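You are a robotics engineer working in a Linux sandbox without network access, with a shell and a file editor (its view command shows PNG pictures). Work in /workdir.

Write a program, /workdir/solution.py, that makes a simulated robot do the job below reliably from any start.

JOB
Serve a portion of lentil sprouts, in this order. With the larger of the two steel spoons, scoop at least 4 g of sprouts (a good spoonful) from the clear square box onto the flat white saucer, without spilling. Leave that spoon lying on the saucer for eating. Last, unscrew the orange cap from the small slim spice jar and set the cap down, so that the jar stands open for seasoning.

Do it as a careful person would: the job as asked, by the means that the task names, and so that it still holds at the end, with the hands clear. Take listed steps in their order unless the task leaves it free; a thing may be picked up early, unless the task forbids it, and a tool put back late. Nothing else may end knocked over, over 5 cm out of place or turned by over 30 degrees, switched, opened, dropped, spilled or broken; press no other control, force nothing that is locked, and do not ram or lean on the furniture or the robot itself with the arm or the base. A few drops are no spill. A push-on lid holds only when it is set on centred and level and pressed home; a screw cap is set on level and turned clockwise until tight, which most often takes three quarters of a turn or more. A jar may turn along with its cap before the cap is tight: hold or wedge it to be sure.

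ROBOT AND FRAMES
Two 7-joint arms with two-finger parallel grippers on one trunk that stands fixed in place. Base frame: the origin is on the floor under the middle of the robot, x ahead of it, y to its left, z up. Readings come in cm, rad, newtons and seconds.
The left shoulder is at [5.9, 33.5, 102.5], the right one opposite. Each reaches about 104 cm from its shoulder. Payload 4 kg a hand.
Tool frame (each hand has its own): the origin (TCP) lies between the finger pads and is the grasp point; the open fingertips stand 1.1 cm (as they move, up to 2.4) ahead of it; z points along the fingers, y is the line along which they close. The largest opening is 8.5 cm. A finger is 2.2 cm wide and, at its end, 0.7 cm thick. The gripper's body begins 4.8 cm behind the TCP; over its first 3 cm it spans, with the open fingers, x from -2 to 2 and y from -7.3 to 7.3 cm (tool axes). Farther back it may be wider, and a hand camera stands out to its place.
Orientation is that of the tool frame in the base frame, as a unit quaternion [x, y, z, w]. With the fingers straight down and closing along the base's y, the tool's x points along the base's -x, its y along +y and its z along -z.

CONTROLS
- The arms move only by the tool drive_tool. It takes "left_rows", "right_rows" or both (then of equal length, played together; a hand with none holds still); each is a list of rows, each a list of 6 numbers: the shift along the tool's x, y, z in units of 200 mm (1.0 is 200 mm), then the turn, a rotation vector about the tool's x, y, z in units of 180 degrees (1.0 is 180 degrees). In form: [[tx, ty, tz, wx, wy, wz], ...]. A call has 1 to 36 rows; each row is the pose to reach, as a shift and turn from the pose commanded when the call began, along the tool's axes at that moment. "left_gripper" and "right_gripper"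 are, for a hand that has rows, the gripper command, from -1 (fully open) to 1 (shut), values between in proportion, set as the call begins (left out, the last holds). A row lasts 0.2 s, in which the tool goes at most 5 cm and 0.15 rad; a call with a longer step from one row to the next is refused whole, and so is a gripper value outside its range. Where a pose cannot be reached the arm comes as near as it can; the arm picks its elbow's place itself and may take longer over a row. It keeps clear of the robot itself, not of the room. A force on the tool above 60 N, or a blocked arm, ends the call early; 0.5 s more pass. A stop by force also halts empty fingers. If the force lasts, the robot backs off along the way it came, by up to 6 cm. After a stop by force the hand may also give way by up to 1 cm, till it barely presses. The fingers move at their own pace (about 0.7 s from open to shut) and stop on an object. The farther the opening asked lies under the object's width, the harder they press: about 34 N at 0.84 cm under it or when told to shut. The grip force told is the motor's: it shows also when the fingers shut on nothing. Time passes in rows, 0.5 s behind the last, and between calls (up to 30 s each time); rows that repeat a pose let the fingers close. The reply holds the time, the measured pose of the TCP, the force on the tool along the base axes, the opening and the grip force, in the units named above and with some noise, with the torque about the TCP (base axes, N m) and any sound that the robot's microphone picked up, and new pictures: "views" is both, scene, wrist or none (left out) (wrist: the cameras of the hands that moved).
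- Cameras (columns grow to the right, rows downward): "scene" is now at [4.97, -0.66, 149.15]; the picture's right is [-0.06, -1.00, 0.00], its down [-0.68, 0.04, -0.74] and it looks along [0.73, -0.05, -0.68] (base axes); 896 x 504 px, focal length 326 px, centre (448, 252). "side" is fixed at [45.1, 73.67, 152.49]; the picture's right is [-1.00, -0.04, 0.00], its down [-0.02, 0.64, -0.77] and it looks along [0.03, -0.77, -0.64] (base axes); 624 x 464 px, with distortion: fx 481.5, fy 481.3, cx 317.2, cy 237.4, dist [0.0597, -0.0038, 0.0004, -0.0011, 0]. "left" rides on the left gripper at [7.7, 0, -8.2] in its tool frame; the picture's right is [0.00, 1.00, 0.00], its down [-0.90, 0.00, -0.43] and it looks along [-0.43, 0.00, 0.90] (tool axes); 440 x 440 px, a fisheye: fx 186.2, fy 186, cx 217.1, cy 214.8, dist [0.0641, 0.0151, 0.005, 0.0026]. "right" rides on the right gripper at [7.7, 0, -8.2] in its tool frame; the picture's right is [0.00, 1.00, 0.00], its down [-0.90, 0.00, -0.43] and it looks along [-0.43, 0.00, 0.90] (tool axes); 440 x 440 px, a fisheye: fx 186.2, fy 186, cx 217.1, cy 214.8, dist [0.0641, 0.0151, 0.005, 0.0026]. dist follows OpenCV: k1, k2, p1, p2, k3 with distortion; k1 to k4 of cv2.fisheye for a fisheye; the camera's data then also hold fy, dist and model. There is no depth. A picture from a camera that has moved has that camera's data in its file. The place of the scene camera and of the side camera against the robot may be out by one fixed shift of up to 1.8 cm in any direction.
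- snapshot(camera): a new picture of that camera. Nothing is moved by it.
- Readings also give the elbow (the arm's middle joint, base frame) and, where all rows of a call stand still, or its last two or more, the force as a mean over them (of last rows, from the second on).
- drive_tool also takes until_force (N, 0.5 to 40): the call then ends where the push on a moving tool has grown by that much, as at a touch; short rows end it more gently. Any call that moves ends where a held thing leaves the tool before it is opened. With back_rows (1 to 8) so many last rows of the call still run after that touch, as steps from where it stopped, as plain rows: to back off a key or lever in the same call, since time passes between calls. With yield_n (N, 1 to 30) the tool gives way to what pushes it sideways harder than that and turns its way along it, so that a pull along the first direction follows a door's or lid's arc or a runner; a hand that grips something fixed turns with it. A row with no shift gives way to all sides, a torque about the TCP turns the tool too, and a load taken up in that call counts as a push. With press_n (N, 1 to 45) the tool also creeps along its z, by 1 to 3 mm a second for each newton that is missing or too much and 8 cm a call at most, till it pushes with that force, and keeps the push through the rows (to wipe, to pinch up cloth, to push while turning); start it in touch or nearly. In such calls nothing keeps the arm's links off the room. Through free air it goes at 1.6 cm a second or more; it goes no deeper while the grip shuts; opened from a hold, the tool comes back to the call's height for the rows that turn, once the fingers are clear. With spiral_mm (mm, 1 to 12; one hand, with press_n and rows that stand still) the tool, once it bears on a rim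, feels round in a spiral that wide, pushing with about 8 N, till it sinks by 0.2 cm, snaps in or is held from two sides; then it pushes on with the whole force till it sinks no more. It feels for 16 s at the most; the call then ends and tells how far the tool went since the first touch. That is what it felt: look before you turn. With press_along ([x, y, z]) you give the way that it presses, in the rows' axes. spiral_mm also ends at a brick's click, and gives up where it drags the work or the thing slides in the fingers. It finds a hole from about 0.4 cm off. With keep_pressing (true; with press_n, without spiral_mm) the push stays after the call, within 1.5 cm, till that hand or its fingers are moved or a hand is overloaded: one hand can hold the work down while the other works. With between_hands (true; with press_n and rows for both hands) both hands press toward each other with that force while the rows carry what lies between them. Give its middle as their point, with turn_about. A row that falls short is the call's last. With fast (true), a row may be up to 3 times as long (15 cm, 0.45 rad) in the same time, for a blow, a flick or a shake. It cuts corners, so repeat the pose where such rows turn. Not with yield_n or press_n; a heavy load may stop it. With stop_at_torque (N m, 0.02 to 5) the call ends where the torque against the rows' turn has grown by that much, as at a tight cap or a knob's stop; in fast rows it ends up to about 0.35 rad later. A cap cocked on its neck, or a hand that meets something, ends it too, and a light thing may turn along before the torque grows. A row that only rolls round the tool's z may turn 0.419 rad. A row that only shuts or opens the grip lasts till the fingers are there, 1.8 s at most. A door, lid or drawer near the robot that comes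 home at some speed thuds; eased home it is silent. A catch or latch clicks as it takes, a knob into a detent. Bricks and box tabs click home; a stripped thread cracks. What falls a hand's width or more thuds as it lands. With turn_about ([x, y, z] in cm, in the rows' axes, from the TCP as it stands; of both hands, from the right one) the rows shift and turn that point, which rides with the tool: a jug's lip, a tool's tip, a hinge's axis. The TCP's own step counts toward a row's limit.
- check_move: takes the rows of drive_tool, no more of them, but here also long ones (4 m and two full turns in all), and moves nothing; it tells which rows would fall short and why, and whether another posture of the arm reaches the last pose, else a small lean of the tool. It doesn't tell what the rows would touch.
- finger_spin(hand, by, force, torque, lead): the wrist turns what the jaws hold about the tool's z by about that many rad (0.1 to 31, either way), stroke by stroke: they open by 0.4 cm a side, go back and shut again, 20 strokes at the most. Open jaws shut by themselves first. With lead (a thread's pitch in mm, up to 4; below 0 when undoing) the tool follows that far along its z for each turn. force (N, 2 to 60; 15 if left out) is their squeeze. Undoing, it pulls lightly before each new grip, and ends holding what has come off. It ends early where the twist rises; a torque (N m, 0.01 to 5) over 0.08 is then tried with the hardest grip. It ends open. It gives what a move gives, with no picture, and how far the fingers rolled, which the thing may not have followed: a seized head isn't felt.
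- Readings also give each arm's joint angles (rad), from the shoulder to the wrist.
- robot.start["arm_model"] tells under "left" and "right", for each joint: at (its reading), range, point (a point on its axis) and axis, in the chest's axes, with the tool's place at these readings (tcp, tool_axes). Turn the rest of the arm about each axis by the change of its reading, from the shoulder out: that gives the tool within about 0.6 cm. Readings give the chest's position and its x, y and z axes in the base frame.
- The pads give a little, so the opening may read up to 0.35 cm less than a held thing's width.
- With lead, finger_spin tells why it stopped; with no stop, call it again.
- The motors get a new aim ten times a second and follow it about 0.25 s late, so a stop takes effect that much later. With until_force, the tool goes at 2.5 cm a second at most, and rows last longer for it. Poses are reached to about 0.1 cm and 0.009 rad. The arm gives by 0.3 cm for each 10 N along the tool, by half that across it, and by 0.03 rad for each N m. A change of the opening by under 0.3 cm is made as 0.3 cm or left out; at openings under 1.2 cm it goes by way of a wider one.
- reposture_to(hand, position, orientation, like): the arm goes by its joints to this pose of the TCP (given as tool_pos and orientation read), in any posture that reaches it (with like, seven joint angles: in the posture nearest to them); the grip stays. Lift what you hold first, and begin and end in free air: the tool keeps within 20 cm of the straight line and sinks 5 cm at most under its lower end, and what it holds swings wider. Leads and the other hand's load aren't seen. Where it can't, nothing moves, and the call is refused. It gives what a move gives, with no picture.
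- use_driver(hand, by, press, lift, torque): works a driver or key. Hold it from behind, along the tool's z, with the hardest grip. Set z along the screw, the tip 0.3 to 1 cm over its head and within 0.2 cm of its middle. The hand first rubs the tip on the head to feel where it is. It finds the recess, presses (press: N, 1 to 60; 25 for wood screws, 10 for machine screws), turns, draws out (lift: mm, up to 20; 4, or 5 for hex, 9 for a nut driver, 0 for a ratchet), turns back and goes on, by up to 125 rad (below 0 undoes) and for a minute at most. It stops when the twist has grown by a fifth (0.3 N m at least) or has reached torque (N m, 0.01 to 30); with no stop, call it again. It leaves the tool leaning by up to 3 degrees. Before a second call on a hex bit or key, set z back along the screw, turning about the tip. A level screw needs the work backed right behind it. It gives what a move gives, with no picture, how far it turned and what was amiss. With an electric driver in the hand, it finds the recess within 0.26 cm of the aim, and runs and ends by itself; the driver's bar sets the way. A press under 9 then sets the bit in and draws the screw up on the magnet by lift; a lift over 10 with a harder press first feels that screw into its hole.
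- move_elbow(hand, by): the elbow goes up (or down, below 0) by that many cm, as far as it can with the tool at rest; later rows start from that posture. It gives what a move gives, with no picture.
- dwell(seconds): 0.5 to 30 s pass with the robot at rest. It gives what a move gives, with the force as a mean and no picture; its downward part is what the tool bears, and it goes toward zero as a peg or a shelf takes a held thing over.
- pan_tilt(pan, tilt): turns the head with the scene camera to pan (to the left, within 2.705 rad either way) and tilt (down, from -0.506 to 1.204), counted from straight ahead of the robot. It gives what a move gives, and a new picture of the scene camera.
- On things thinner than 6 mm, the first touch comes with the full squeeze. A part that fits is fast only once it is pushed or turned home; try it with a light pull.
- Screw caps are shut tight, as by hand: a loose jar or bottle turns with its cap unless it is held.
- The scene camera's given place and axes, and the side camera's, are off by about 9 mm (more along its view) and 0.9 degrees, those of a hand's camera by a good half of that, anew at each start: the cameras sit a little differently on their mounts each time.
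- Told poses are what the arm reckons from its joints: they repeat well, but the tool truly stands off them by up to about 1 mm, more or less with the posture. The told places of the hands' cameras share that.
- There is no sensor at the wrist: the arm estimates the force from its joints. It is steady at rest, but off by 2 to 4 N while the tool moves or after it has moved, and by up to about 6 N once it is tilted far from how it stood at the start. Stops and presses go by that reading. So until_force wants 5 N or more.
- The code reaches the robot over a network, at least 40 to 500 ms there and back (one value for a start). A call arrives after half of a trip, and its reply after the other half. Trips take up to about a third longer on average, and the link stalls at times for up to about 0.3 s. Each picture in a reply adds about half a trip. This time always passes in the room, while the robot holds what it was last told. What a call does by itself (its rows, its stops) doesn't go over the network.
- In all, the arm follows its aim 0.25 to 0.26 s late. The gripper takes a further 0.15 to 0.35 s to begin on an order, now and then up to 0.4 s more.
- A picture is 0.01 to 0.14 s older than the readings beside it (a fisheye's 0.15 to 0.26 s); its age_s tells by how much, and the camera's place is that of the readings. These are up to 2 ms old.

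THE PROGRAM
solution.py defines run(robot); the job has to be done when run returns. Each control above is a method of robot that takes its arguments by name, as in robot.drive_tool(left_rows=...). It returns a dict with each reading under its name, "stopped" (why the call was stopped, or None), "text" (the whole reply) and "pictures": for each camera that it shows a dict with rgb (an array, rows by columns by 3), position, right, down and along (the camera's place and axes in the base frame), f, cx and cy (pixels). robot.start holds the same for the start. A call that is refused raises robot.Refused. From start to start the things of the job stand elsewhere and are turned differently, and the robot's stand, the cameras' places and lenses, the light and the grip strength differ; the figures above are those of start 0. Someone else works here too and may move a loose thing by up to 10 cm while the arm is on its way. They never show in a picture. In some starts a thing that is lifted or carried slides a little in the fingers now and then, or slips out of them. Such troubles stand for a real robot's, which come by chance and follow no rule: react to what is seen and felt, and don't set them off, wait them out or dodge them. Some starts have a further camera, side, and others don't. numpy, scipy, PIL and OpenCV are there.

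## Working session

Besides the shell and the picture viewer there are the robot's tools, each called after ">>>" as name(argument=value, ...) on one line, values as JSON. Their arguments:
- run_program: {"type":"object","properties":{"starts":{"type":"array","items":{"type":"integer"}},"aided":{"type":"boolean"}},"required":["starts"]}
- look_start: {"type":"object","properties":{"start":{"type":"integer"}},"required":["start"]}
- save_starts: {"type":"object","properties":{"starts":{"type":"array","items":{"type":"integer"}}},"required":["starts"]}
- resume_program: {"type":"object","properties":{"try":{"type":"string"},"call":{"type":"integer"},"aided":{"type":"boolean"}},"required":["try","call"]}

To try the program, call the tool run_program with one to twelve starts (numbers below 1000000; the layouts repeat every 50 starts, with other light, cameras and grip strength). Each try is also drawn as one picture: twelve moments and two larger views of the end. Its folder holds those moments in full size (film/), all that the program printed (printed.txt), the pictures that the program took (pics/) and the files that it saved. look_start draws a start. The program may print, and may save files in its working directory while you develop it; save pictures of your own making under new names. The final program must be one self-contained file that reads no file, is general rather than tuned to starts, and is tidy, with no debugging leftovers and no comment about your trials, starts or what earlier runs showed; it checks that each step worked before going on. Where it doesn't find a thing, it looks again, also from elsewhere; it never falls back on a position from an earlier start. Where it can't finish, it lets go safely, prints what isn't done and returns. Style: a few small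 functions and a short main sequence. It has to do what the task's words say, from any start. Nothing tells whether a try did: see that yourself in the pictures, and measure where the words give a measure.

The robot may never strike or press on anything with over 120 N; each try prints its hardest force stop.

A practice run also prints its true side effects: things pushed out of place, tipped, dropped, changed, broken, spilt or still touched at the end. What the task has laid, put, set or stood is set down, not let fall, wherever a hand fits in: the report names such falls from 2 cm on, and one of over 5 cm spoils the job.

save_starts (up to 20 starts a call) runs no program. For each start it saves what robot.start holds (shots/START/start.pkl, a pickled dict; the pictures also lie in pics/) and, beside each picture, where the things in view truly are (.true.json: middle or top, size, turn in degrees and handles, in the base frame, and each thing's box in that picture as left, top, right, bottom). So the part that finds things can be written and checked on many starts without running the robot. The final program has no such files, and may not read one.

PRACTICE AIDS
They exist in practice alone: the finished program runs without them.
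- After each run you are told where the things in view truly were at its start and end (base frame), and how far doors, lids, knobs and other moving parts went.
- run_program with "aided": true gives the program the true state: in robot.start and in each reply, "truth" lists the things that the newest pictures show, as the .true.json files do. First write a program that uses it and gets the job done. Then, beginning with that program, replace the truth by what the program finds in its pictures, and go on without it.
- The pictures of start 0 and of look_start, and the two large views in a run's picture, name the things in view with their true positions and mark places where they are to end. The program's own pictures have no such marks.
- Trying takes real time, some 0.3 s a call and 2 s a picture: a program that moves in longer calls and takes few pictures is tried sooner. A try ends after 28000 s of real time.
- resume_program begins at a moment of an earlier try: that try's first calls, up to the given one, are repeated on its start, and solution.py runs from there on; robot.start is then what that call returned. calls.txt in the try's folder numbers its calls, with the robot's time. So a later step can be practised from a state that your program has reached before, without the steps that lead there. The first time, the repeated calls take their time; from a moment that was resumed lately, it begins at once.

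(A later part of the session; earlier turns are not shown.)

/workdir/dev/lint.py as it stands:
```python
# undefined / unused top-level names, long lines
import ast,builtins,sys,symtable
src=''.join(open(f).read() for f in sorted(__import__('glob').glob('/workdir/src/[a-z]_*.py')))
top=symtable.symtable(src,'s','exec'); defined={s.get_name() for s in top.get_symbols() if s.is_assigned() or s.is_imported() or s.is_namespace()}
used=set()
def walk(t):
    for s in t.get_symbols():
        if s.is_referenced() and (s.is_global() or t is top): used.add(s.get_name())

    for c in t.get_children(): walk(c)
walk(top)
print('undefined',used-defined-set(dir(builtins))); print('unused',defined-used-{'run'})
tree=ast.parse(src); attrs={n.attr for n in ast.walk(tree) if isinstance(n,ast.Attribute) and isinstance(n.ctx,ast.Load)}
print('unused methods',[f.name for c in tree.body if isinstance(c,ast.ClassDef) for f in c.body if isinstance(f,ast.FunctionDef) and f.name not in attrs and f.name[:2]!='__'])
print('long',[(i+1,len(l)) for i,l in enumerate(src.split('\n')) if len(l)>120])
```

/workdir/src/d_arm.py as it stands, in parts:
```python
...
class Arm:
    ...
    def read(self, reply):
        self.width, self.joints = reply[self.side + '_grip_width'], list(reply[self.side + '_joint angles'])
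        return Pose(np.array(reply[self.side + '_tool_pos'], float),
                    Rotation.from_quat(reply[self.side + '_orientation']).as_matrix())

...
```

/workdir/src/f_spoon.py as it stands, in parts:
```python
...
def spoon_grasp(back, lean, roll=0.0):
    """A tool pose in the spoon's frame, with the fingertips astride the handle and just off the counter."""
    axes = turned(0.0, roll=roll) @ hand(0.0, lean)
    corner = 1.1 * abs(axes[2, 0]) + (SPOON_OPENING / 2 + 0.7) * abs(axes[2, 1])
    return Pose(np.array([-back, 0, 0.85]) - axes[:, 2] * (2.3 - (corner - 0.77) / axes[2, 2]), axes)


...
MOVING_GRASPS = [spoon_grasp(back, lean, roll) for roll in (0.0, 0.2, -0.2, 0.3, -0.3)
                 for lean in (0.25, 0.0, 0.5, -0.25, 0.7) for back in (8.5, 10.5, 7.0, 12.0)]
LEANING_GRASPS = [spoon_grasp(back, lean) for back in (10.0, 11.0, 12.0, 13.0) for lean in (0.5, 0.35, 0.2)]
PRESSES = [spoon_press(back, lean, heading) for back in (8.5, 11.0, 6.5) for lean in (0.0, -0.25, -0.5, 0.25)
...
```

View /workdir/runs/041_start260/film.png

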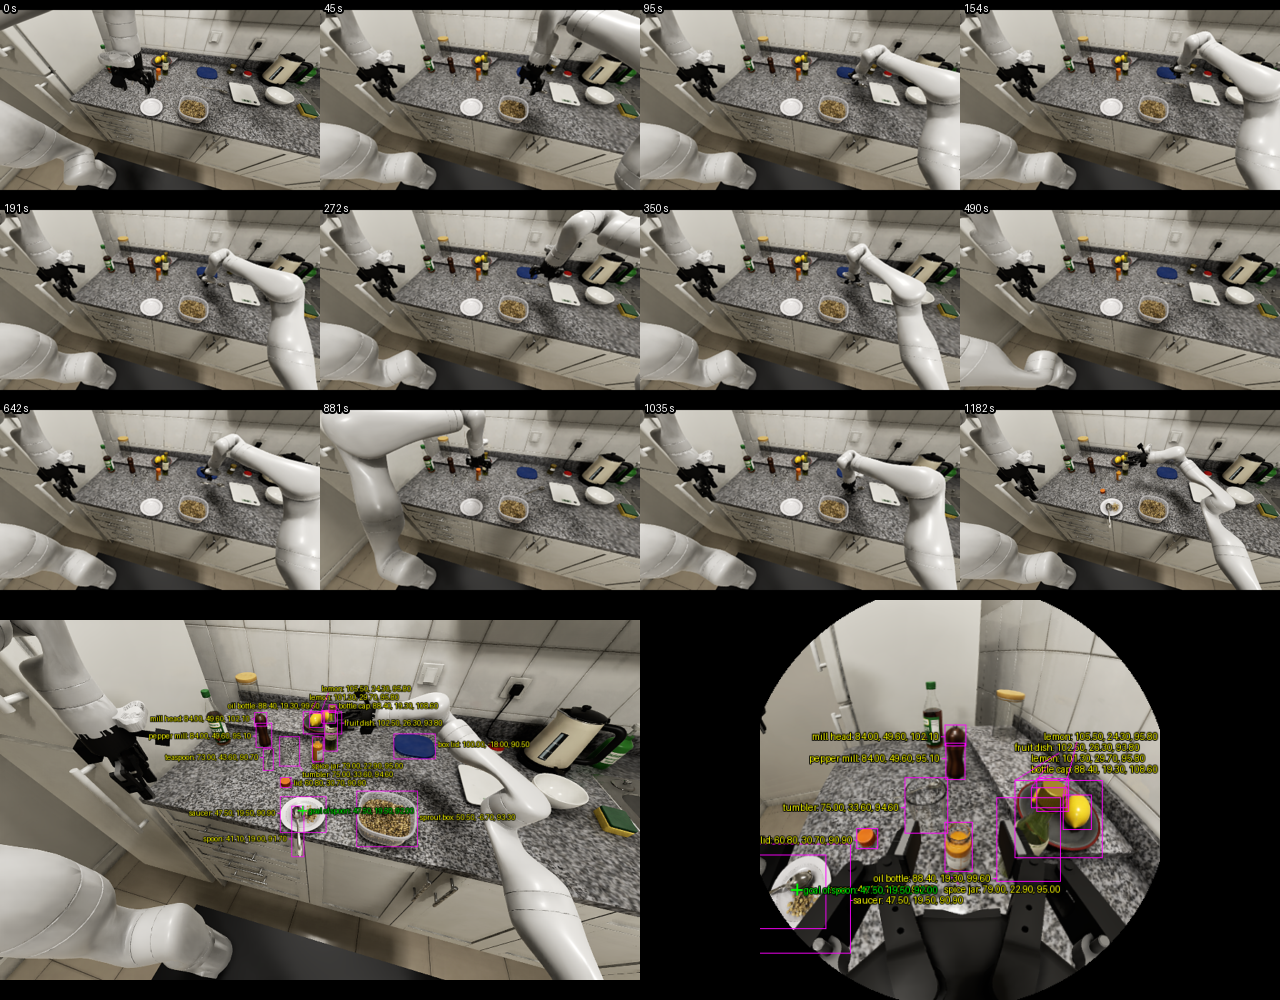

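```bash
cd /workdir; grep -vE "VIEW|CAL|  go l|SURVEY (spr|sau|spi)" runs/041_start260/log.txt | awk '$2>650 && $2<1080' | grep -E "PLAN|TROUBLE|SURVEY|SEARCH|REPOST|REFUS|REACH" | cut -c1-150 | head -40; awk '$2>90 && $2<112' runs/041_start260/log.txt | cut -c1-170; awk '$2>435 && $2<470' runs/041_start260/log.txt | cut -c1-170
```

```text
278 650.4 TROUBLE the hand finds no way to take the spoon
278 650.4 PLAN drag [-8.5  -0.14  2.65] [-0.    0.48 -0.88] -90 [-3.   5.2  0. ]
285 666.8 PLAN drag [-6.57 -0.12  2.65] [ 0.24  0.42 -0.88] -120 [-3.   5.2  0. ]
293 683.0 PLAN spoon [-7.9  -0.69  3.09] [-0.25  0.29 -0.93] (array([ 70., -24.,  90.]), 8)
295 691.1 TROUBLE the hand finds no way to take the spoon
295 691.1 PLAN drag [-8.5  -0.14  2.65] [-0.    0.48 -0.88] -90 [-3.   5.2  0. ]
304 714.2 TROUBLE the spoon cannot be brought to lie handily
338 767.5 SURVEY spoon true [83.3, -21.6, 90.9] y-92.0 t17 err [-0.18  1.2   0.  ] -2deg
338 767.5 TROUBLE the hand finds no way to take the spoon
338 767.5 PLAN drag [-8.5  -0.14  2.65] [-0.    0.48 -0.88] -90 [-3.   5.2  0. ]
344 801.3 PLAN drag [-8.5  -0.14  2.65] [-0.    0.48 -0.88] -90 [-3.   5.2  0. ]
352 816.4 PLAN spoon [-7.9  -0.69  3.09] [-0.25  0.29 -0.93] (array([ 70., -24.,  90.]), 8)
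355 825.4 PLAN spoon [-9.1  -0.69  3.09] [ 0.25  0.29 -0.93] (array([ 70., -24.,  90.]), 8)
367 844.2 TROUBLE the right hand has lost what it held
375 861.9 REPOSTURE right [-0.5  -0.05  0.12  1.61  0.01  1.59  1.51] None
403 903.6 SURVEY spoon true [75.4, -23.1, 90.9] y-52.0 t17 err [-0.36  0.18  0.  ] -3deg
403 903.6 PLAN spoon [-10.97   0.     2.63] [ 0.48 -0.   -0.88] None
414 939.1 TROUBLE the right hand has lost what it held
437 981.9 REPOSTURE left [ 0.14 -0.09  0.69  1.62  0.06  1.59  1.45] None
450 1000.4 SURVEY spoon true [75.4, -22.9, 90.9] y-52.0 t0 err [ 0.27 -0.4   0.  ] 0deg
450 1000.4 PLAN spoon [-10.97   0.     2.63] [ 0.48 -0.   -0.88] None
461 1038.7 PLAN sprout box 31 lean -13
476 1062.0 PLAN saucer 22 lean 35
481 1068.5 PLAN saucer 22 lean 39
 34  91.0   go r 2 [ 83.33 -21.48 101.69] w 0.0 F [ 0. -0. -0.] Tz 0.09 q [0.87 1.21 2.57] el 127  
 35  91.0   VIEW right
 35  91.0 LOOK spoon off 0.2 true [83.5, -23.6, 90.9] y-95.0 t4 err [-0.08  0.11  0.  ] 0deg r0.77 n1 
 36  92.9   go r 5 [ 83.43 -21.42  95.16] w 0.0 F [-1.  0. -0.] Tz 0.03 q [0.93 1.06 2.48] el 125  
 37  92.9   VIEW right
 37  92.9 LOOK spoon off 0.1 true [83.5, -23.6, 90.9] y-95.0 t4 err [0.   0.14 0.  ] 1deg r0.67 n8 
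 38  95.3   go r 3 [ 83.52 -21.38  95.17] w 0.0 F [-1.  0.  0.] Tz -0.03 q [0.93 1.06 2.48] el 125  
 39  97.6   go r 8 [ 83.53 -21.37  93.56] w 0.0 F [-0.  0.  4.] Tz 0.12 q [0.94 1.02 2.45] el 125  
 39  97.6 PRESSED
 40 100.8   go r 13 [ 82.14 -15.97  92.49] w 0.0 F [-1. -6.  8.] Tz 0.16 q [0.96 1.01 2.34] el 125  
 41 102.5   go r 5 [ 81.97 -15.64 100.35] w 0.0 F [-0. -0.  0.] Tz 0.02 q [0.89 1.19 2.47] el 126  
 41 102.5 PLAN spoon [-6.4  -0.69  3.09] [-0.25  0.29 -0.93] (array([ 62., -24.,  90.]), 35)
 42 110.7   go r 36 [ 81.2  -17.39 101.51] w 2.81 F [-0. -1. -1.] Tz 0.3 q [ 0.09  1.41 -1.79] el 124  
 43 111.5   go r 1 [ 81.19 -17.38 101.47] w 2.81 F [ 0. -1. -1.] Tz 0.29 q [ 0.1   1.41 -1.79] el 124  
 44 111.5   VIEW right
 44 111.5 LOOK spoon off 5.9 true [83.4, -23.4, 90.9] y-95.0 t17 err [-0.17  0.04  0.  ] -1deg r0.95 n7 
 44 111.5 TROUBLE the hand finds no way to take the spoon
 44 111.5 PLAN drag [-8.5  -0.14  2.65] [-0.    0.48 -0.88] -90 [-1.55  5.8   0.  ]
192 435.9   go r 5 [ 80.1  -14.28 100.19] w 0.0 F [-0.  1.  0.] Tz 0.1 q [1.2  1.26 2.47] el 124  
192 435.9 PLAN spoon [-7.9  -0.69  3.09] [-0.25  0.29 -0.93] (array([ 62., -28.,  90.]), 31)
193 444.1   go r 36 [ 79.52 -14.91 101.18] w 2.81 F [ 0. -1.  1.] Tz 0.1 q [ 0.5   1.41 -1.82] el 124  
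193 444.1 TROUBLE the right hand was stopped: out of reach
195 446.4   go l 3 [ 29.96  49.99 113.98] w 8.51 F [-0. -1. -0.] Tz -0.03 q [-0.01  1.59  1.54] el 145  
196 447.5   go l 2 [ 29.96  49.99 113.98] w 8.51 F [-0. -1. -0.] Tz -0.03 q [-0.01  1.59  1.54] el 145  
198 450.3   go r 3 [ 79.5  -14.97 101.3 ] w 4.49 F [ 0. -0. -0.] Tz 0.04 q [ 0.5   1.42 -1.81] el 124  
199 452.3   go r 3 [ 79.47 -14.93 105.92] w 4.49 F [ 1. -0.  1.] Tz 0.27 q [ 0.52  1.68 -1.72] el 121  
200 457.4   go r 21 [ 30.12 -49.96 114.29] w 4.49 F [ 1. -0.  0.] Tz 0.06 q [0.64 1.9  0.58] el 135  
201 464.0 REPOSTURE right [-0.48 -0.05  0.13  1.61  0.    1.58  1.51] None
203 466.2   go l 2 [ 29.96  49.98 113.98] w 8.51 F [ 0. -2. -1.] Tz -0.1 q [-0.01  1.59  1.54] el 145  
204 468.0   go r 2 [ 29.87 -49.99 113.92] w 4.49 F [-0.  0. -0.] Tz 0.11 q [0.01 1.58 1.51] el 144  
```

```bash
cd /workdir; python3 - <<'E'
p='src/f_spoon.py'; s=open(p).read()
old="""                 for lean in (0.25, 0.0, 0.5, -0.25, 0.7) for back in (8.5, 10.5, 7.0, 12.0)]
"""
assert old in s
s=s.replace(old,old+"MOVING_GRASPS += [spoon_grasp(7.0, lean, roll) for roll in (0.42, -0.42) for lean in (0.0, 0.25, -0.25)]\n")
open(p,'w').write(s)
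E
dev/build.sh dev; sed -n 36,50p runs/041_start260/calls.txt
```

```text
1298 solution.py
36 91.0 s drive_tool
37 91.1 s snapshot
38 92.9 s drive_tool
39 93.0 s snapshot
40 95.3 s drive_tool
41 97.6 s drive_tool
42 100.8 s drive_tool
43 102.5 s drive_tool
44 102.8 s check_move
45 110.7 s drive_tool
46 111.5 s drive_tool
47 111.7 s snapshot
48 113.6 s check_move
49 121.5 s drive_tool
50 122.4 s drive_tool
```

>>> resume_program(try="041_start260", call=43, aided=true)

```text
start 260: the program ran to its end; ended at 1217 s after 550 calls; force stops 0; side effects: none; picture: runs/042_start260/film.png
truly, at the start (base frame, cm): spoon middle [76.8, -22.8, 90.9], turned -102.0 degrees; sprout box middle [50.5, -6.7, 93.3], turned 86.0 degrees; saucer middle [47.5, 19.5, 90.9], turned 136.0 degrees; spice jar middle [78.8, 23.0, 95.0], turned 51.0 degrees; kitchen scale tare button middle [68.9, -48.7, 91.9], slid to -0.0 (shut 0.0, open 0.2)
truly, at the end (base frame, cm): spoon middle [41.5, 19.2, 91.7], turned 22.0 degrees; sprout box middle [50.5, -6.7, 93.3], turned 86.0 degrees; saucer middle [47.5, 19.5, 90.9], turned 136.0 degrees; spice jar middle [78.8, 23.0, 95.0], turned 50.0 degrees; bottle cap middle [88.4, 19.3, 108.6], turned -70.0 degrees; oil bottle middle [88.4, 19.3, 99.6], turned -70.0 degrees; tumbler middle [75.0, 33.6, 94.6], turned -90.0 degrees; lid middle [60.7, 30.4, 90.9], turned -16.0 degrees; lemon middle [101.3, 29.7, 95.8], turned -10.0 degrees; fruit dish middle [102.5, 26.3, 93.8], turned -90.0 degrees; lemon middle [105.5, 24.3, 95.8], turned 50.0 degrees; teaspoon middle [73.0, 43.6, 90.7], turned 10.0 degrees; mill head middle [84.0, 49.6, 102.1], turned to 0.0 degrees (shut 0.0, open 360.0); pepper mill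 middle [84.0, 49.6, 95.1], turned -90.0 degrees; box lid middle [100.1, -18.1, 90.5], turned -90.0 degrees
truly, parts that move: kitchen scale tare button slides from 0 (shut) to 2 (open) mm: -0 at the start, -0 to -0 on the way, -0 at the end; mill head turns from 0 (shut) to 360 (open) degrees: 0 at the start, 0 to 0 on the way, 0 at the end; top counter drawer slides from 0 (shut) to 475 (open) mm: 0 at the start, 0 to 0 on the way, 0 at the end; dial turns from 0 (shut) to 355 (open) degrees: 0 at the start, 0 to 0 on the way, 0 at the end; cupboard lamp switch rocker turns from -7 (shut) to 7 (open) degrees: -7 at the start, -7 to -7 on the way, -7 at the end; second counter drawer slides from 0 (shut) to 475 (open) mm: 0 at the start, 0 to 0 on the way, 0 at the end
Trouble: the right hand has lost what it held
Trouble: the right hand has shut to 0.26 cm
Trouble: the right hand has shut to 0.26 cm
Trouble: the right hand has shut to 0.23 cm
Trouble: the right hand has lost what it held
Trouble: the right hand has lost what it held
Trouble: the right hand has shut to 0.23 cm
Trouble: the right hand has lost what it held
```

```bash
cd /workdir; grep -vE "VIEW|CAL|  go l|SURVEY (spr|sau|spi)" runs/042_start260/log.txt | grep -E "PLAN (spoon|drag)|TROUBLE|SURVEY|SEARCH|REFUS|REACH" | cut -c1-150 | head -50; grep -B12 -A3 -m2 TROUBLE runs/042_start260/log.txt | cut -c1-160
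```

```text
 28 149.0 SURVEY spoon true [83.4, -23.4, 90.9] y-95.0 t17 err [ 0.03 -0.1   0.  ] -2deg
 28 149.0 PLAN spoon [-7.   -0.98  3.04] [ 0.    0.41 -0.91] (array([ 70., -24.,  90.]), 8)
 39 186.4 TROUBLE the right hand has lost what it held
 75 247.7 SURVEY spoon true [84.4, -19.5, 90.9] y-92.0 t14 err [-0.32  0.11  0.  ] 1deg
 75 247.7 PLAN spoon [-7.   -0.98  3.04] [ 0.    0.41 -0.91] (array([ 70., -24.,  90.]), 8)
 85 287.3 TROUBLE the right hand has shut to 0.26 cm
119 342.0 SURVEY spoon true [84.0, -19.5, 90.9] y-110.0 t14 err [-0.19 -0.24  0.  ] 1deg
119 342.0 PLAN spoon [-6.34 -1.06  3.22] [-0.25  0.4  -0.88] (array([ 66., -24.,  90.]), 9)
129 381.5 TROUBLE the right hand has shut to 0.26 cm
165 443.8 SURVEY spoon true [83.8, -19.5, 90.9] y-130.0 t14 err [0.04 0.1  0.  ] 4deg
165 443.8 PLAN spoon [-6.34 -1.06  3.22] [-0.25  0.4  -0.88] (array([ 66., -24.,  90.]), 9)
175 482.2 TROUBLE the right hand has shut to 0.23 cm
209 537.0 SURVEY spoon true [83.4, -19.1, 90.9] y-145.0 t14 err [-0.04 -0.11  0.  ] 3deg
209 537.0 PLAN spoon [-6.34 -1.06  3.22] [-0.25  0.4  -0.88] (array([ 66., -24.,  90.]), 9)
221 579.3 TROUBLE the right hand has lost what it held
257 641.8 SURVEY spoon true [81.5, -19.7, 90.9] y-139.0 t14 err [-0.18 -0.11  0.  ] 3deg
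257 641.8 PLAN spoon [-7.9  -0.69  3.09] [-0.25  0.29 -0.93] (array([ 70., -24.,  90.]), 8)
268 683.5 TROUBLE the right hand has lost what it held
302 739.5 SURVEY spoon true [81.7, -19.6, 90.9] y-146.0 t14 err [0.18 0.04 0.  ] 2deg
302 739.5 PLAN spoon [-6.4  -0.69  3.09] [-0.25  0.29 -0.93] (array([ 66., -24.,  90.]), 9)
312 781.1 TROUBLE the right hand has shut to 0.23 cm
348 844.9 SURVEY spoon true [81.5, -19.5, 90.9] y-168.0 t14 err [-0.06 -0.11  0.  ] 2deg
348 844.9 TROUBLE the hand finds no way to take the spoon
348 844.9 PLAN drag [-8.38  0.07  2.65] [-0.42 -0.24 -0.88] 30 [-5.8  -1.55  0.  ]
354 881.0 PLAN drag [-8.38 -0.07  2.65] [-0.42  0.24 -0.88] -30 [-6.  0.  0.]
363 903.5 TROUBLE the hand finds no way to take the spoon
363 903.5 PLAN drag [-6.93  0.25  2.6 ] [-0.21  0.12 -0.97] -30 [-6.  0.  0.]
371 916.0 PLAN spoon [-6.34 -1.06  3.22] [-0.25  0.4  -0.88] (array([ 66., -28.,  90.]), 5)
384 941.6 TROUBLE the right hand has lost what it held
418 996.5 SURVEY spoon true [66.8, -19.6, 90.9] y-153.0 t14 err [-0.02 -0.13  0.  ] 0deg
418 996.5 PLAN spoon [-8.5   0.    2.38] [ 0. -0. -1.] (array([ 70., -16.,  90.]), 40)
434 1054.0 PLAN spoon [-10.97   0.     2.63] [ 0.48 -0.   -0.88] None
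 31 174.9   go r 5 [ 82.42 -22.88  95.55] w 2.84 F [ 0. -1.  1.] Tz 0.07 q [-0.98  1.25 -1.46] el 121  
 32 174.9   VIEW right
 32 174.9 LOOK spoon off 0.2 true [83.4, -23.4, 90.9] y-95.0 t17 err [-0.03 -0.04  0.  ] -2deg r1.03 n1 
 33 176.5   go r 3 [ 82.51 -22.88  95.5 ] w 0.0 F [ 0. -0. -0.] Tz 0.09 q [-0.99  1.25 -1.47] el 121  
 34 178.7   go r 8 [ 82.55 -22.85  93.79] w 0.0 F [-0. -0.  4.] Tz 0.09 q [-1.    1.21 -1.45] el 121  
 34 178.7 PRESSED
 35 179.7   go r 2 [ 82.5  -22.86  95.04] w 0.0 F [0. 0. 0.] Tz 0.02 q [-0.99  1.24 -1.46] el 121  
 36 181.6   go r 3 [ 82.5  -22.85  95.05] w 2.81 F [-0.  0.  0.] Tz 0.02 q [-0.99  1.24 -1.46] el 121  
 37 183.0   go r 4 [ 82.55 -22.78  93.03] w 2.81 F [-2.  1.  1.] Tz 0.11 q [-1.01  1.2  -1.44] el 120  
 38 184.9   go r 3 [ 82.56 -22.83  93.03] w 0.82 F [-1.  0.  1.] Tz 0.13 q [-1.01  1.2  -1.44] el 120  
 39 186.4   go r 5 [ 82.5  -22.87 101.96] w 0.0 F [-1. -1. -0.] Tz 0.03 q [-0.98  1.41 -1.55] el 123 stopped in row 5 (right hand): the held thing left the tool
 39 186.4 TEXT time: 186.4 | left_tool_pos: [29.96, 49.99, 113.95] | left_orientation: [0.9, -0.436, 0.001, 0.0] | left_wrist_force: [0.8, 0.2, -1.8] | left_tor
 39 186.4 TROUBLE the right hand has lost what it held
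 41 188.8   go l 3 [ 29.96  49.99 113.95] w 8.51 F [ 1.  0. -2.] Tz -0.02 q [-0.01  1.58  1.54] el 145  
 42 189.9   go l 2 [ 29.95  49.99 113.95] w 8.51 F [ 1.  0. -2.] Tz -0.02 q [-0.01  1.58  1.54] el 145  
 44 192.8   go r 3 [ 82.49 -22.85 101.99] w 1.68 F [-1. -1. -0.] Tz 0.02 q [-0.98  1.41 -1.55] el 123  
--
 77 275.7   VIEW right
 77 275.7 LOOK spoon off 0.5 true [84.4, -19.5, 90.9] y-92.0 t14 err [ 0.04 -0.16  0.  ] 1deg r0.79 n1 
 78 277.6   go r 5 [ 83.42 -19.12  95.53] w 2.84 F [-0. -1. -1.] Tz 0.14 q [-1.23  1.35 -1.42] el 118  
 79 277.6   VIEW right
 79 277.6 LOOK spoon off 0.1 true [84.4, -19.5, 90.9] y-92.0 t14 err [ 0.01 -0.06  0.  ] 1deg r0.69 n1 
 80 279.1   go r 3 [ 83.41 -19.07  95.5 ] w 0.0 F [-0. -1. -0.] Tz 0.19 q [-1.23  1.35 -1.43] el 118  
 81 281.3   go r 8 [ 83.44 -19.15  93.8 ] w 0.0 F [-1. -2.  4.] Tz 0.33 q [-1.24  1.32 -1.4 ] el 118  
 81 281.3 PRESSED
 82 282.4   go r 2 [ 83.44 -19.07  95.02] w 0.0 F [ 0. -0.  0.] Tz 0.2 q [-1.23  1.35 -1.42] el 118  
 83 284.2   go r 3 [ 83.44 -19.08  95.02] w 2.81 F [ 0. -0.  0.] Tz 0.21 q [-1.23  1.35 -1.42] el 118  
 84 285.7   go r 4 [ 83.41 -19.04  92.98] w 2.81 F [-0.  1.  1.] Tz 0.1 q [-1.24  1.31 -1.39] el 117  
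 85 287.3   go r 3 [ 83.39 -19.03  93.14] w 0.26 F [-0.  0.  3.] Tz 0.14 q [-1.24  1.31 -1.39] el 117  
 85 287.3 TROUBLE the right hand has shut to 0.26 cm
 87 289.7   go l 3 [ 30.01  50.04 114.  ] w 8.51 F [-1. -1. -0.] Tz -0.08 q [0.01 1.59 1.51] el 144  
 88 290.7   go l 2 [ 29.99  50.04 114.  ] w 8.51 F [ 0. -1. -1.] Tz -0.05 q [0.01 1.58 1.51] el 144  
 90 293.5   go r 3 [ 83.42 -19.07  93.05] w 2.01 F [-0. -0.  2.] Tz 0.14 q [-1.24  1.31 -1.39] el 117  
```

```bash
cd /workdir; python3 - <<'E'
p='src/f_spoon.py'; s=open(p).read()
s=s.replace("MOVING_GRASPS += [spoon_grasp(7.0, lean, roll) for roll in (0.42, -0.42) for lean in (0.0, 0.25, -0.25)]\n","")
open(p,'w').write(s)
E
dev/build.sh; python3 dev/lint.py; grep -nE "truth|open\(|pickle|log\(|TODO|print\(" solution.py; tail -12 solution.py; cp solution.py dev/final_a.py
```

```text
1215 solution.py
undefined set()
unused {'spoon_press'}
unused methods []
long []
98:        red, green, blue = np.log(colour + 0.08).transpose(2, 0, 1)
1189:        print('Trouble:', trouble)
1213:        print('Not done: the sprouts are not served with the spoon on the saucer, and the jar is shut.')
1215:        print('Not done: the sprouts are served, but the jar does not stand open with its cap set down.')
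            return True
        if not any(works(kitchen, clear_hands) for _ in range(3)):
            break
    return False


def run(robot):
    kitchen = Kitchen(robot)
    if not attempt(kitchen, serve):
        print('Not done: the sprouts are not served with the spoon on the saucer, and the jar is shut.')
    elif not attempt(kitchen, open_jar):
        print('Not done: the sprouts are served, but the jar does not stand open with its cap set down.')
```

>>> run_program(starts=[40,41,42,43,44,45,46,47,48,49])

```text
start 40: the program ran to its end; ended at 258 s after 146 calls; force stops 0; side effects: none; picture: runs/043_start40/film.png
truly, at the start (base frame, cm): spoon middle [62.8, -28.0, 90.9], turned 167.0 degrees; sprout box middle [54.3, -7.0, 93.3], turned -87.0 degrees; saucer middle [55.7, 23.5, 90.9], turned -179.0 degrees; spice jar middle [79.5, 3.0, 95.0], turned 48.0 degrees; bottle cap middle [83.4, 19.3, 108.6], turned -70.0 degrees; tumbler middle [70.0, 44.9, 94.6], turned -90.0 degrees; lid middle [79.5, 3.0, 99.4], turned 48.0 degrees
truly, at the end (base frame, cm): spoon middle [49.6, 23.8, 91.7], turned 19.0 degrees; sprout box middle [54.3, -7.0, 93.3], turned -87.0 degrees; saucer middle [55.7, 23.5, 90.9], turned -179.0 degrees; spice jar middle [79.5, 3.0, 95.0], turned 51.0 degrees; bottle cap middle [83.4, 19.3, 108.6], turned -70.0 degrees; oil bottle middle [83.4, 19.3, 99.6], turned -70.0 degrees; box lid middle [95.0, -18.0, 90.5], turned -90.0 degrees; lid middle [51.8, 10.9, 90.9], turned 22.0 degrees; cupboard lamp switch rocker middle [113.4, -18.0, 114.3], turned to -7.0 degrees (shut -7.0, open 7.0); lemon middle [100.5, 24.3, 95.8], turned 50.0 degrees; fruit dish middle [97.5, 26.3, 93.8], turned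 -90.0 degrees; lemon middle [96.3, 29.7, 95.8], turned -10.0 degrees; jar lid middle [100.0, -38.5, 97.4], turned -90.0 degrees; kitchen scale middle [72.5, -43.2, 90.9], turned -90.0 degrees; lentil jar middle [100.0, -38.5, 93.9], turned -90.0 degrees
truly, parts that move: kitchen scale tare button slides from 0 (shut) to 2 (open) mm: -0 at the start, -0 to -0 on the way, -0 at the end; top counter drawer slides from 0 (shut) to 475 (open) mm: 0 at the start, 0 to 0 on the way, 0 at the end; mill head turns from 0 (shut) to 360 (open) degrees: 0 at the start, 0 to 0 on the way, 0 at the end; dial turns from 0 (shut) to 355 (open) degrees: 0 at the start, 0 to 0 on the way, 0 at the end; second counter drawer slides from 0 (shut) to 475 (open) mm: 0 at the start, 0 to 0 on the way, 0 at the end; cupboard lamp switch rocker turns from -7 (shut) to 7 (open) degrees: -7 at the start, -7 to -7 on the way, -7 at the end

start 41: the program ran to its end; ended at 238 s after 135 calls; force stops 0; side effects: none; picture: runs/043_start41/film.png
truly, at the start (base frame, cm): spoon middle [66.3, -22.9, 90.9], turned -34.0 degrees; sprout box middle [49.2, 0.3, 93.3], turned -17.0 degrees; saucer middle [49.9, 25.0, 90.9], turned 29.0 degrees; spice jar middle [64.2, -9.0, 95.0], turned 92.0 degrees; lid middle [64.2, -9.0, 99.4], turned 92.0 degrees; kitchen scale tare button middle [68.9, -48.7, 91.9], slid to -0.0 (shut 0.0, open 0.2)
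truly, at the end (base frame, cm): spoon middle [44.0, 24.7, 91.7], turned 23.0 degrees; sprout box middle [49.2, 0.3, 93.3], turned -17.0 degrees; saucer middle [49.9, 25.0, 90.9], turned 29.0 degrees; spice jar middle [64.3, -9.1, 95.0], turned 91.0 degrees; kitchen scale middle [77.5, -43.2, 90.9], turned -90.0 degrees; kitchen scale tare button middle [68.9, -48.7, 91.9], slid to -0.0 (shut 0.0, open 0.2); box lid middle [100.0, -18.0, 90.5], turned -90.0 degrees
truly, parts that move: kitchen scale tare button slides from 0 (shut) to 2 (open) mm: -0 at the start, -0 to -0 on the way, -0 at the end; mill head turns from 0 (shut) to 360 (open) degrees: 0 at the start, 0 to 0 on the way, 0 at the end; top counter drawer slides from 0 (shut) to 475 (open) mm: 0 at the start, 0 to 0 on the way, 0 at the end; second counter drawer slides from 0 (shut) to 475 (open) mm: 0 at the start, 0 to 0 on the way, 0 at the end

start 42: the program ran to its end; ended at 258 s after 128 calls; force stops 0; side effects: none; picture: runs/043_start42/film.png
truly, at the start (base frame, cm): spoon middle [56.0, -20.5, 90.9], turned 16.0 degrees; sprout box middle [49.5, 1.4, 93.3], turned -151.0 degrees; saucer middle [55.0, 22.9, 90.9], turned 93.0 degrees; spice jar middle [76.9, 19.0, 95.0], turned -67.0 degrees
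truly, at the end (base frame, cm): spoon middle [49.2, 23.1, 91.8], turned 19.0 degrees; sprout box middle [49.5, 1.4, 93.3], turned -151.0 degrees; saucer middle [55.0, 22.9, 90.9], turned 93.0 degrees; spice jar middle [77.0, 19.0, 95.0], turned -67.0 degrees; bottle cap middle [88.4, 24.3, 108.6], turned -70.0 degrees; oil bottle middle [88.4, 24.3, 99.6], turned -70.0 degrees; lid middle [65.0, 33.0, 90.9], turned -164.0 degrees; tumbler middle [75.0, 41.8, 94.6], turned -90.0 degrees; fruit dish middle [102.5, 31.3, 93.8], turned -90.0 degrees; lemon middle [101.3, 34.7, 95.8], turned -10.0 degrees; lemon middle [105.5, 29.3, 95.8], turned 50.0 degrees; box lid middle [100.0, -13.0, 90.5], turned -90.0 degrees
truly, parts that move: top counter drawer slides from 0 (shut) to 475 (open) mm: 0 at the start, 0 to 0 on the way, 0 at the end; mill head turns from 0 (shut) to 360 (open) degrees: 0 at the start, 0 to 0 on the way, 0 at the end; kitchen scale tare button slides from 0 (shut) to 2 (open) mm: -0 at the start, -0 to -0 on the way, -0 at the end; second counter drawer slides from 0 (shut) to 475 (open) mm: 0 at the start, 0 to 0 on the way, 0 at the end

start 43: the program ran to its end; ended at 214 s after 122 calls; force stops 0; side effects: none; picture: runs/043_start43/film.png
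truly, at the start (base frame, cm): spoon middle [38.9, -26.0, 90.9], turned 108.0 degrees; sprout box middle [39.0, -2.9, 93.3], turned -161.0 degrees; saucer middle [37.8, 22.3, 90.9], turned -95.0 degrees; spice jar middle [66.2, 19.1, 95.0], turned 165.0 degrees; lid middle [66.2, 19.1, 99.4], turned 165.0 degrees; tumbler middle [65.0, 36.3, 94.6], turned -90.0 degrees; bottle cap middle [78.4, 24.3, 108.6], turned -70.0 degrees; oil bottle middle [78.4, 24.3, 99.6], turned -70.0 degrees; teaspoon middle [63.0, 46.3, 90.7], turned 10.0 degrees
truly, at the end (base frame, cm): spoon middle [31.5, 21.2, 91.7], turned 30.0 degrees; sprout box middle [39.0, -2.9, 93.3], turned -161.0 degrees; saucer middle [37.8, 22.3, 90.9], turned -95.0 degrees; spice jar middle [66.2, 19.1, 95.0], turned 165.0 degrees; bottle cap middle [78.4, 24.3, 108.6], turned -70.0 degrees; oil bottle middle [78.4, 24.3, 99.6], turned -70.0 degrees; lid middle [56.1, 25.0, 90.9], turned 124.0 degrees; tumbler middle [65.0, 36.3, 94.6], turned -90.0 degrees; fruit dish middle [92.5, 31.3, 93.8], turned -90.0 degrees; lemon middle [91.3, 34.7, 95.8], turned -10.0 degrees; lemon middle [95.5, 29.3, 95.8], turned 50.0 degrees; box lid middle [90.0, -13.0, 90.5], turned -90.0 degrees; teaspoon middle [63.0, 46.3, 90.7], turned 10.0 degrees; top counter drawer middle [52.7, 53.0, 77.8], slid to 0.0 (shut 0.0, open 47.5); mill head middle [74.0, 52.3, 102.1], turned to 0.0 degrees (shut 0.0, open 360.0); pepper mill middle [74.0, 52.3, 95.1], turned -90.0 degrees
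truly, parts that move: top counter drawer slides from 0 (shut) to 475 (open) mm: 0 at the start, 0 to 0 on the way, 0 at the end; kitchen scale tare button slides from 0 (shut) to 2 (open) mm: -0 at the start, -0 to -0 on the way, -0 at the end; mill head turns from 0 (shut) to 360 (open) degrees: 0 at the start, 0 to 0 on the way, 0 at the end; kettle switch turns from 0 (shut) to 14 (open) degrees: 0 at the start, 0 to 0 on the way, 0 at the end; dial turns from 0 (shut) to 355 (open) degrees: 0 at the start, 0 to 0 on the way, 0 at the end; right bowl cupboard door turns from 0 (shut) to 108 (open) degrees: 0 at the start, 0 to 0 on the way, 0 at the end

start 44: the program ran to its end; ended at 286 s after 148 calls; force stops 0; side effects: none; picture: runs/043_start44/film.png
truly, at the start (base frame, cm): spoon middle [56.4, -21.2, 90.9], turned -137.0 degrees; sprout box middle [56.0, 1.4, 93.3], turned -90.0 degrees; saucer middle [52.8, 28.4, 90.9], turned -118.0 degrees; spice jar middle [73.5, -0.4, 95.0], turned 47.0 degrees; lid middle [73.5, -0.4, 99.4], turned 47.0 degrees; tumbler middle [75.0, 43.4, 94.6], turned -90.0 degrees
truly, at the end (base frame, cm): spoon middle [46.8, 28.2, 91.7], turned 23.0 degrees; sprout box middle [56.0, 1.4, 93.3], turned -90.0 degrees; saucer middle [52.8, 28.4, 90.9], turned -118.0 degrees; spice jar middle [73.7, -0.5, 95.0], turned 45.0 degrees; bottle cap middle [88.4, 19.3, 108.6], turned -70.0 degrees; oil bottle middle [88.4, 19.3, 99.6], turned -70.0 degrees; box lid middle [100.0, -18.0, 90.5], turned -90.0 degrees; kitchen scale middle [77.5, -43.2, 90.9], turned -90.0 degrees; kitchen scale tare button middle [68.9, -48.7, 91.9], slid to -0.0 (shut 0.0, open 0.2); lid middle [65.5, 35.7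, 90.9], turned -2.0 degrees
truly, parts that move: kitchen scale tare button slides from 0 (shut) to 2 (open) mm: -0 at the start, -0 to -0 on the way, -0 at the end; top counter drawer slides from 0 (shut) to 475 (open) mm: 0 at the start, 0 to 0 on the way, 0 at the end; mill head turns from 0 (shut) to 360 (open) degrees: 0 at the start, 0 to 0 on the way, 0 at the end; second counter drawer slides from 0 (shut) to 475 (open) mm: 0 at the start, 0 to 0 on the way, 0 at the end

start 45: the program ran to its end; ended at 396 s after 202 calls; force stops 0; side effects: none; picture: runs/043_start45/film.png
truly, at the start (base frame, cm): spoon middle [43.0, -36.6, 90.9], turned -175.0 degrees; sprout box middle [46.0, -8.2, 93.3], turned -90.0 degrees; saucer middle [49.9, 13.6, 90.9], turned 97.0 degrees; spice jar middle [76.8, -0.1, 95.0], turned 86.0 degrees; tumbler middle [65.0, 33.8, 94.6], turned -90.0 degrees
truly, at the end (base frame, cm): spoon middle [44.0, 13.9, 91.7], turned 17.0 degrees; sprout box middle [46.0, -8.2, 93.3], turned -90.0 degrees; saucer middle [49.9, 13.6, 90.9], turned 97.0 degrees; spice jar middle [76.9, -0.1, 95.0], turned 83.0 degrees; box lid middle [90.0, -13.0, 90.5], turned -90.0 degrees; bottle cap middle [78.4, 24.3, 108.6], turned -70.0 degrees; lid middle [64.8, 19.3, 90.9], turned -2.0 degrees; oil bottle middle [78.4, 24.3, 99.6], turned -70.0 degrees; cupboard lamp switch rocker middle [108.4, -13.0, 114.3], turned to -7.0 degrees (shut -7.0, open 7.0); kitchen scale middle [67.5, -38.2, 90.9], turned -90.0 degrees; lentil jar middle [95.0, -33.5, 93.9], turned -90.0 degrees; teaspoon middle [63.0, 43.8, 90.7], turned 10.0 degrees; top counter drawer middle [52.7, 53.0, 77.8], slid to 0.0 (shut 0.0,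 open 47.5); kitchen scale tare button middle [58.9, -43.7, 91.9], slid to -0.0 (shut 0.0, open 0.2); dial middle [90.0, -45.0, 94.8], turned to 0.0 degrees (shut 0.0, open 355.0); tumbler middle [65.0, 33.8, 94.6], turned -90.0 degrees
truly, parts that move: top counter drawer slides from 0 (shut) to 475 (open) mm: 0 at the start, 0 to 0 on the way, 0 at the end; kitchen scale tare button slides from 0 (shut) to 2 (open) mm: -0 at the start, -0 to -0 on the way, -0 at the end; mill head turns from 0 (shut) to 360 (open) degrees: 0 at the start, 0 to 0 on the way, 0 at the end; dial turns from 0 (shut) to 355 (open) degrees: 0 at the start, 0 to 0 on the way, 0 at the end; kettle switch turns from 0 (shut) to 14 (open) degrees: 0 at the start, 0 to 0 on the way, 0 at the end; right bowl cupboard door turns from 0 (shut) to 108 (open) degrees: 0 at the start, 0 to 0 on the way, 0 at the end; cupboard lamp switch rocker turns from -7 (shut) to 7 (open) degrees: -7 at the start, -7 to -7 on the way, -7 at the end
Trouble: the left hand was stopped: stopped in row 14 (right hand): the arm was blocked (upper arm on something outside); the commanded pose is now the measured one

start 46: the program ran to its end; ended at 813 s after 386 calls; force stops 0; side effects: something was spilt; picture: runs/043_start46/film.png
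truly, at the start (base frame, cm): spoon middle [45.1, -41.0, 90.9], turned 137.0 degrees; sprout box middle [55.2, -7.8, 93.3], turned 142.0 degrees; saucer middle [51.0, 13.7, 90.9], turned -90.0 degrees; spice jar middle [73.6, 2.6, 95.0], turned 58.0 degrees; lid middle [73.6, 2.6, 99.4], turned 58.0 degrees; tumbler middle [70.0, 36.7, 94.6], turned -90.0 degrees; bottle cap middle [83.4, 24.3, 108.6], turned -70.0 degrees; oil bottle middle [83.4, 24.3, 99.6], turned -70.0 degrees
truly, at the end (base frame, cm): spoon middle [44.1, 14.3, 91.6], turned 9.0 degrees; sprout box middle [55.2, -7.8, 93.3], turned 142.0 degrees; saucer middle [51.0, 13.7, 90.9], turned -90.0 degrees; spice jar middle [73.8, 2.4, 95.0], turned 56.0 degrees; box lid middle [95.0, -13.0, 90.5], turned -90.0 degrees; bottle cap middle [83.4, 24.3, 108.6], turned -70.0 degrees; oil bottle middle [83.4, 24.3, 99.6], turned -70.0 degrees; kitchen scale middle [72.5, -38.2, 90.9], turned -90.0 degrees; jar lid middle [100.0, -33.5, 97.4], turned -90.0 degrees; cupboard lamp switch rocker middle [113.4, -13.0, 114.3], turned to -7.0 degrees (shut -7.0, open 7.0); lid middle [59.6, 29.0, 90.9], turned -22.0 degrees; lentil jar middle [100.0, -33.5, 93.9], turned -90.0 degrees; kitchen scale tare button middle [63.9, -43.7, 91.9], slid to -0.0 (shut 0.0, open 0.2)
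truly, parts that move: kitchen scale tare button slides from 0 (shut) to 2 (open) mm: -0 at the start, -0 to -0 on the way, -0 at the end; mill head turns from 0 (shut) to 360 (open) degrees: 0 at the start, 0 to 0 on the way, 0 at the end; top counter drawer slides from 0 (shut) to 475 (open) mm: 0 at the start, 0 to 0 on the way, 0 at the end; dial turns from 0 (shut) to 355 (open) degrees: 0 at the start, 0 to 0 on the way, 0 at the end; kettle switch turns from 0 (shut) to 14 (open) degrees: 0 at the start, 0 to 0 on the way, 0 at the end; right bowl cupboard door turns from 0 (shut) to 108 (open) degrees: 0 at the start, 0 to 0 on the way, 0 at the end; cupboard lamp switch rocker turns from -7 (shut) to 7 (open) degrees: -7 at the start, -7 to -7 on the way, -7 at the end; second counter drawer slides from 0 (shut) to 475 (open) mm: 0 at the start, 0 to 0 on the way, 0 at the end
Trouble: the right hand has lost what it held
Trouble: the hand finds no way to the spoon
Trouble: the hand finds no way to the spoon
Trouble: the hand finds no way to the spoon

start 47: the program ran to its end; ended at 347 s after 188 calls; force stops 0; side effects: none; picture: runs/043_start47/film.png
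truly, at the start (base frame, cm): spoon middle [46.3, -29.5, 90.9], turned 28.0 degrees; sprout box middle [51.0, -8.0, 93.3], turned -90.0 degrees; saucer middle [45.5, 13.9, 90.9], turned -175.0 degrees; spice jar middle [70.0, 12.2, 95.0], turned -121.0 degrees; lid middle [70.0, 12.2, 99.4], turned -121.0 degrees; tumbler middle [70.0, 34.0, 94.6], turned -90.0 degrees; bottle cap middle [83.4, 24.3, 108.6], turned -70.0 degrees; teaspoon middle [68.0, 44.0, 90.7], turned 10.0 degrees; oil bottle middle [83.4, 24.3, 99.6], turned -70.0 degrees
truly, at the end (base frame, cm): spoon middle [39.4, 13.9, 91.7], turned 20.0 degrees; sprout box middle [51.0, -8.0, 93.3], turned -90.0 degrees; saucer middle [45.5, 13.9, 90.9], turned -175.0 degrees; spice jar middle [70.0, 12.1, 95.0], turned -121.0 degrees; bottle cap middle [83.4, 24.3, 108.6], turned -70.0 degrees; oil bottle middle [83.4, 24.3, 99.6], turned -70.0 degrees; lid middle [60.2, 24.3, 90.9], turned 168.0 degrees; tumbler middle [70.0, 34.0, 94.6], turned -90.0 degrees; box lid middle [95.0, -13.0, 90.5], turned -90.0 degrees; fruit dish middle [97.5, 31.3, 93.8], turned -90.0 degrees; lemon middle [100.5, 29.3, 95.8], turned 50.0 degrees; lemon middle [96.3, 34.7, 95.8], turned -10.0 degrees; teaspoon middle [68.0, 44.0, 90.7], turned 10.0 degrees
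truly, parts that move: kitchen scale tare button slides from 0 (shut) to 2 (open) mm: -0 at the start, -0 to -0 on the way, -0 at the end; mill head turns from 0 (shut) to 360 (open) degrees: 0 at the start, 0 to 0 on the way, 0 at the end; top counter drawer slides from 0 (shut) to 475 (open) mm: 0 at the start, 0 to 0 on the way, 0 at the end; dial turns from 0 (shut) to 355 (open) degrees: 0 at the start, 0 to 0 on the way, 0 at the end; right bowl cupboard door turns from 0 (shut) to 108 (open) degrees: 0 at the start, 0 to 0 on the way, 0 at the end; left bowl cupboard door turns from 0 (shut) to 108 (open) degrees: 0 at the start, 0 to 0 on the way, 0 at the end
Trouble: the right hand has lost what it held

start 48: the program ran to its end; ended at 229 s after 128 calls; force stops 0; side effects: none; picture: runs/043_start48/film.png
truly, at the start (base frame, cm): spoon middle [45.7, -24.4, 90.9], turned 103.0 degrees; sprout box middle [51.0, -1.2, 93.3], turned -90.0 degrees; saucer middle [43.6, 26.1, 90.9], turned 93.0 degrees; spice jar middle [80.3, 2.3, 95.0], turned 29.0 degrees
truly, at the end (base frame, cm): spoon middle [37.7, 25.4, 91.7], turned 27.0 degrees; sprout box middle [51.0, -1.2, 93.3], turned -90.0 degrees; saucer middle [43.6, 26.1, 90.9], turned 93.0 degrees; spice jar middle [80.5, 2.3, 95.0], turned 30.0 degrees; box lid middle [95.0, -8.0, 90.5], turned -90.0 degrees; kitchen scale middle [72.5, -33.2, 90.9], turned -90.0 degrees; bottle cap middle [83.4, 29.3, 108.6], turned -70.0 degrees; lentil jar middle [100.0, -28.5, 93.9], turned -90.0 degrees; cupboard lamp switch rocker middle [113.4, -8.0, 114.3], turned to -7.0 degrees (shut -7.0, open 7.0); oil bottle middle [83.4, 29.3, 99.6], turned -70.0 degrees; lid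 middle [57.9, 24.2, 90.9], turned 4.0 degrees; kitchen scale tare button middle [63.9, -38.7, 91.9], slid to -0.0 (shut 0.0, open 0.2); dial middle [95.0, -40.0, 94.8], turned to 0.0 degrees (shut 0.0, open 355.0); kitchen timer middle [95.0, -40.0, 91.7], turned -90.0 degrees
truly, parts that move: kitchen scale tare button slides from 0 (shut) to 2 (open) mm: -0 at the start, -0 to -0 on the way, -0 at the end; mill head turns from 0 (shut) to 360 (open) degrees: 0 at the start, 0 to 0 on the way, 0 at the end; top counter drawer slides from 0 (shut) to 475 (open) mm: 0 at the start, 0 to 0 on the way, 0 at the end; kettle switch turns from 0 (shut) to 14 (open) degrees: 0 at the start, 0 to 0 on the way, 0 at the end; dial turns from 0 (shut) to 355 (open) degrees: 0 at the start, 0 to 0 on the way, 0 at the end; right bowl cupboard door turns from 0 (shut) to 108 (open) degrees: 0 at the start, 0 to 0 on the way, 0 at the end; cupboard lamp switch rocker turns from -7 (shut) to 7 (open) degrees: -7 at the start, -7 to -7 on the way, -7 at the end

start 49: the program ran to its end; ended at 210 s after 122 calls; force stops 0; side effects: none; picture: runs/043_start49/film.png
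truly, at the start (base frame, cm): spoon middle [44.8, -31.5, 90.9], turned 32.0 degrees; sprout box middle [55.2, -3.3, 93.3], turned -122.0 degrees; saucer middle [47.4, 20.0, 90.9], turned -17.0 degrees; spice jar middle [66.2, 25.7, 95.0], turned 67.0 degrees; kitchen scale tare button middle [63.9, -38.7, 91.9], slid to -0.0 (shut 0.0, open 0.2); lid middle [66.2, 25.7, 99.4], turned 67.0 degrees; kitchen scale middle [72.5, -33.2, 90.9], turned -90.0 degrees
truly, at the end (base frame, cm): spoon middle [41.8, 20.2, 91.8], turned 22.0 degrees; sprout box middle [55.2, -3.3, 93.3], turned -122.0 degrees; saucer middle [47.4, 20.0, 90.9], turned -17.0 degrees; spice jar middle [66.3, 25.7, 95.0], turned 67.0 degrees; bottle cap middle [83.4, 29.3, 108.6], turned -70.0 degrees; oil bottle middle [83.4, 29.3, 99.6], turned -70.0 degrees; lid middle [56.5, 31.7, 90.9], turned -22.0 degrees; tumbler middle [70.0, 40.1, 94.6], turned -90.0 degrees; teaspoon middle [68.0, 50.1, 90.7], turned 10.0 degrees; fruit dish middle [97.5, 36.3, 93.8], turned -90.0 degrees; lemon middle [96.3, 39.7, 95.8], turned -10.0 degrees; lemon middle [100.5, 34.3, 95.8], turned 50.0 degrees; mill head middle [79.0, 56.1, 102.1], turned to 0.0 degrees (shut 0.0, open 360.0); box lid middle [95.0, -8.0, 90.5], turned -90.0 degrees; pepper mill middle [79.0, 56.1, 95.1], turned -90.0 degrees
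truly, parts that move: kitchen scale tare button slides from 0 (shut) to 2 (open) mm: -0 at the start, -0 to -0 on the way, -0 at the end; mill head turns from 0 (shut) to 360 (open) degrees: 0 at the start, 0 to 0 on the way, 0 at the end; top counter drawer slides from 0 (shut) to 475 (open) mm: 0 at the start, 0 to 0 on the way, 0 at the end; kettle switch turns from 0 (shut) to 14 (open) degrees: 0 at the start, 0 to 0 on the way, 0 at the end; dial turns from 0 (shut) to 355 (open) degrees: 0 at the start, 0 to 0 on the way, 0 at the end; right bowl cupboard door turns from 0 (shut) to 108 (open) degrees: 0 at the start, 0 to 0 on the way, 0 at the end; second counter drawer slides from 0 (shut) to 475 (open) mm: 0 at the start, 0 to 0 on the way, 0 at the end
```

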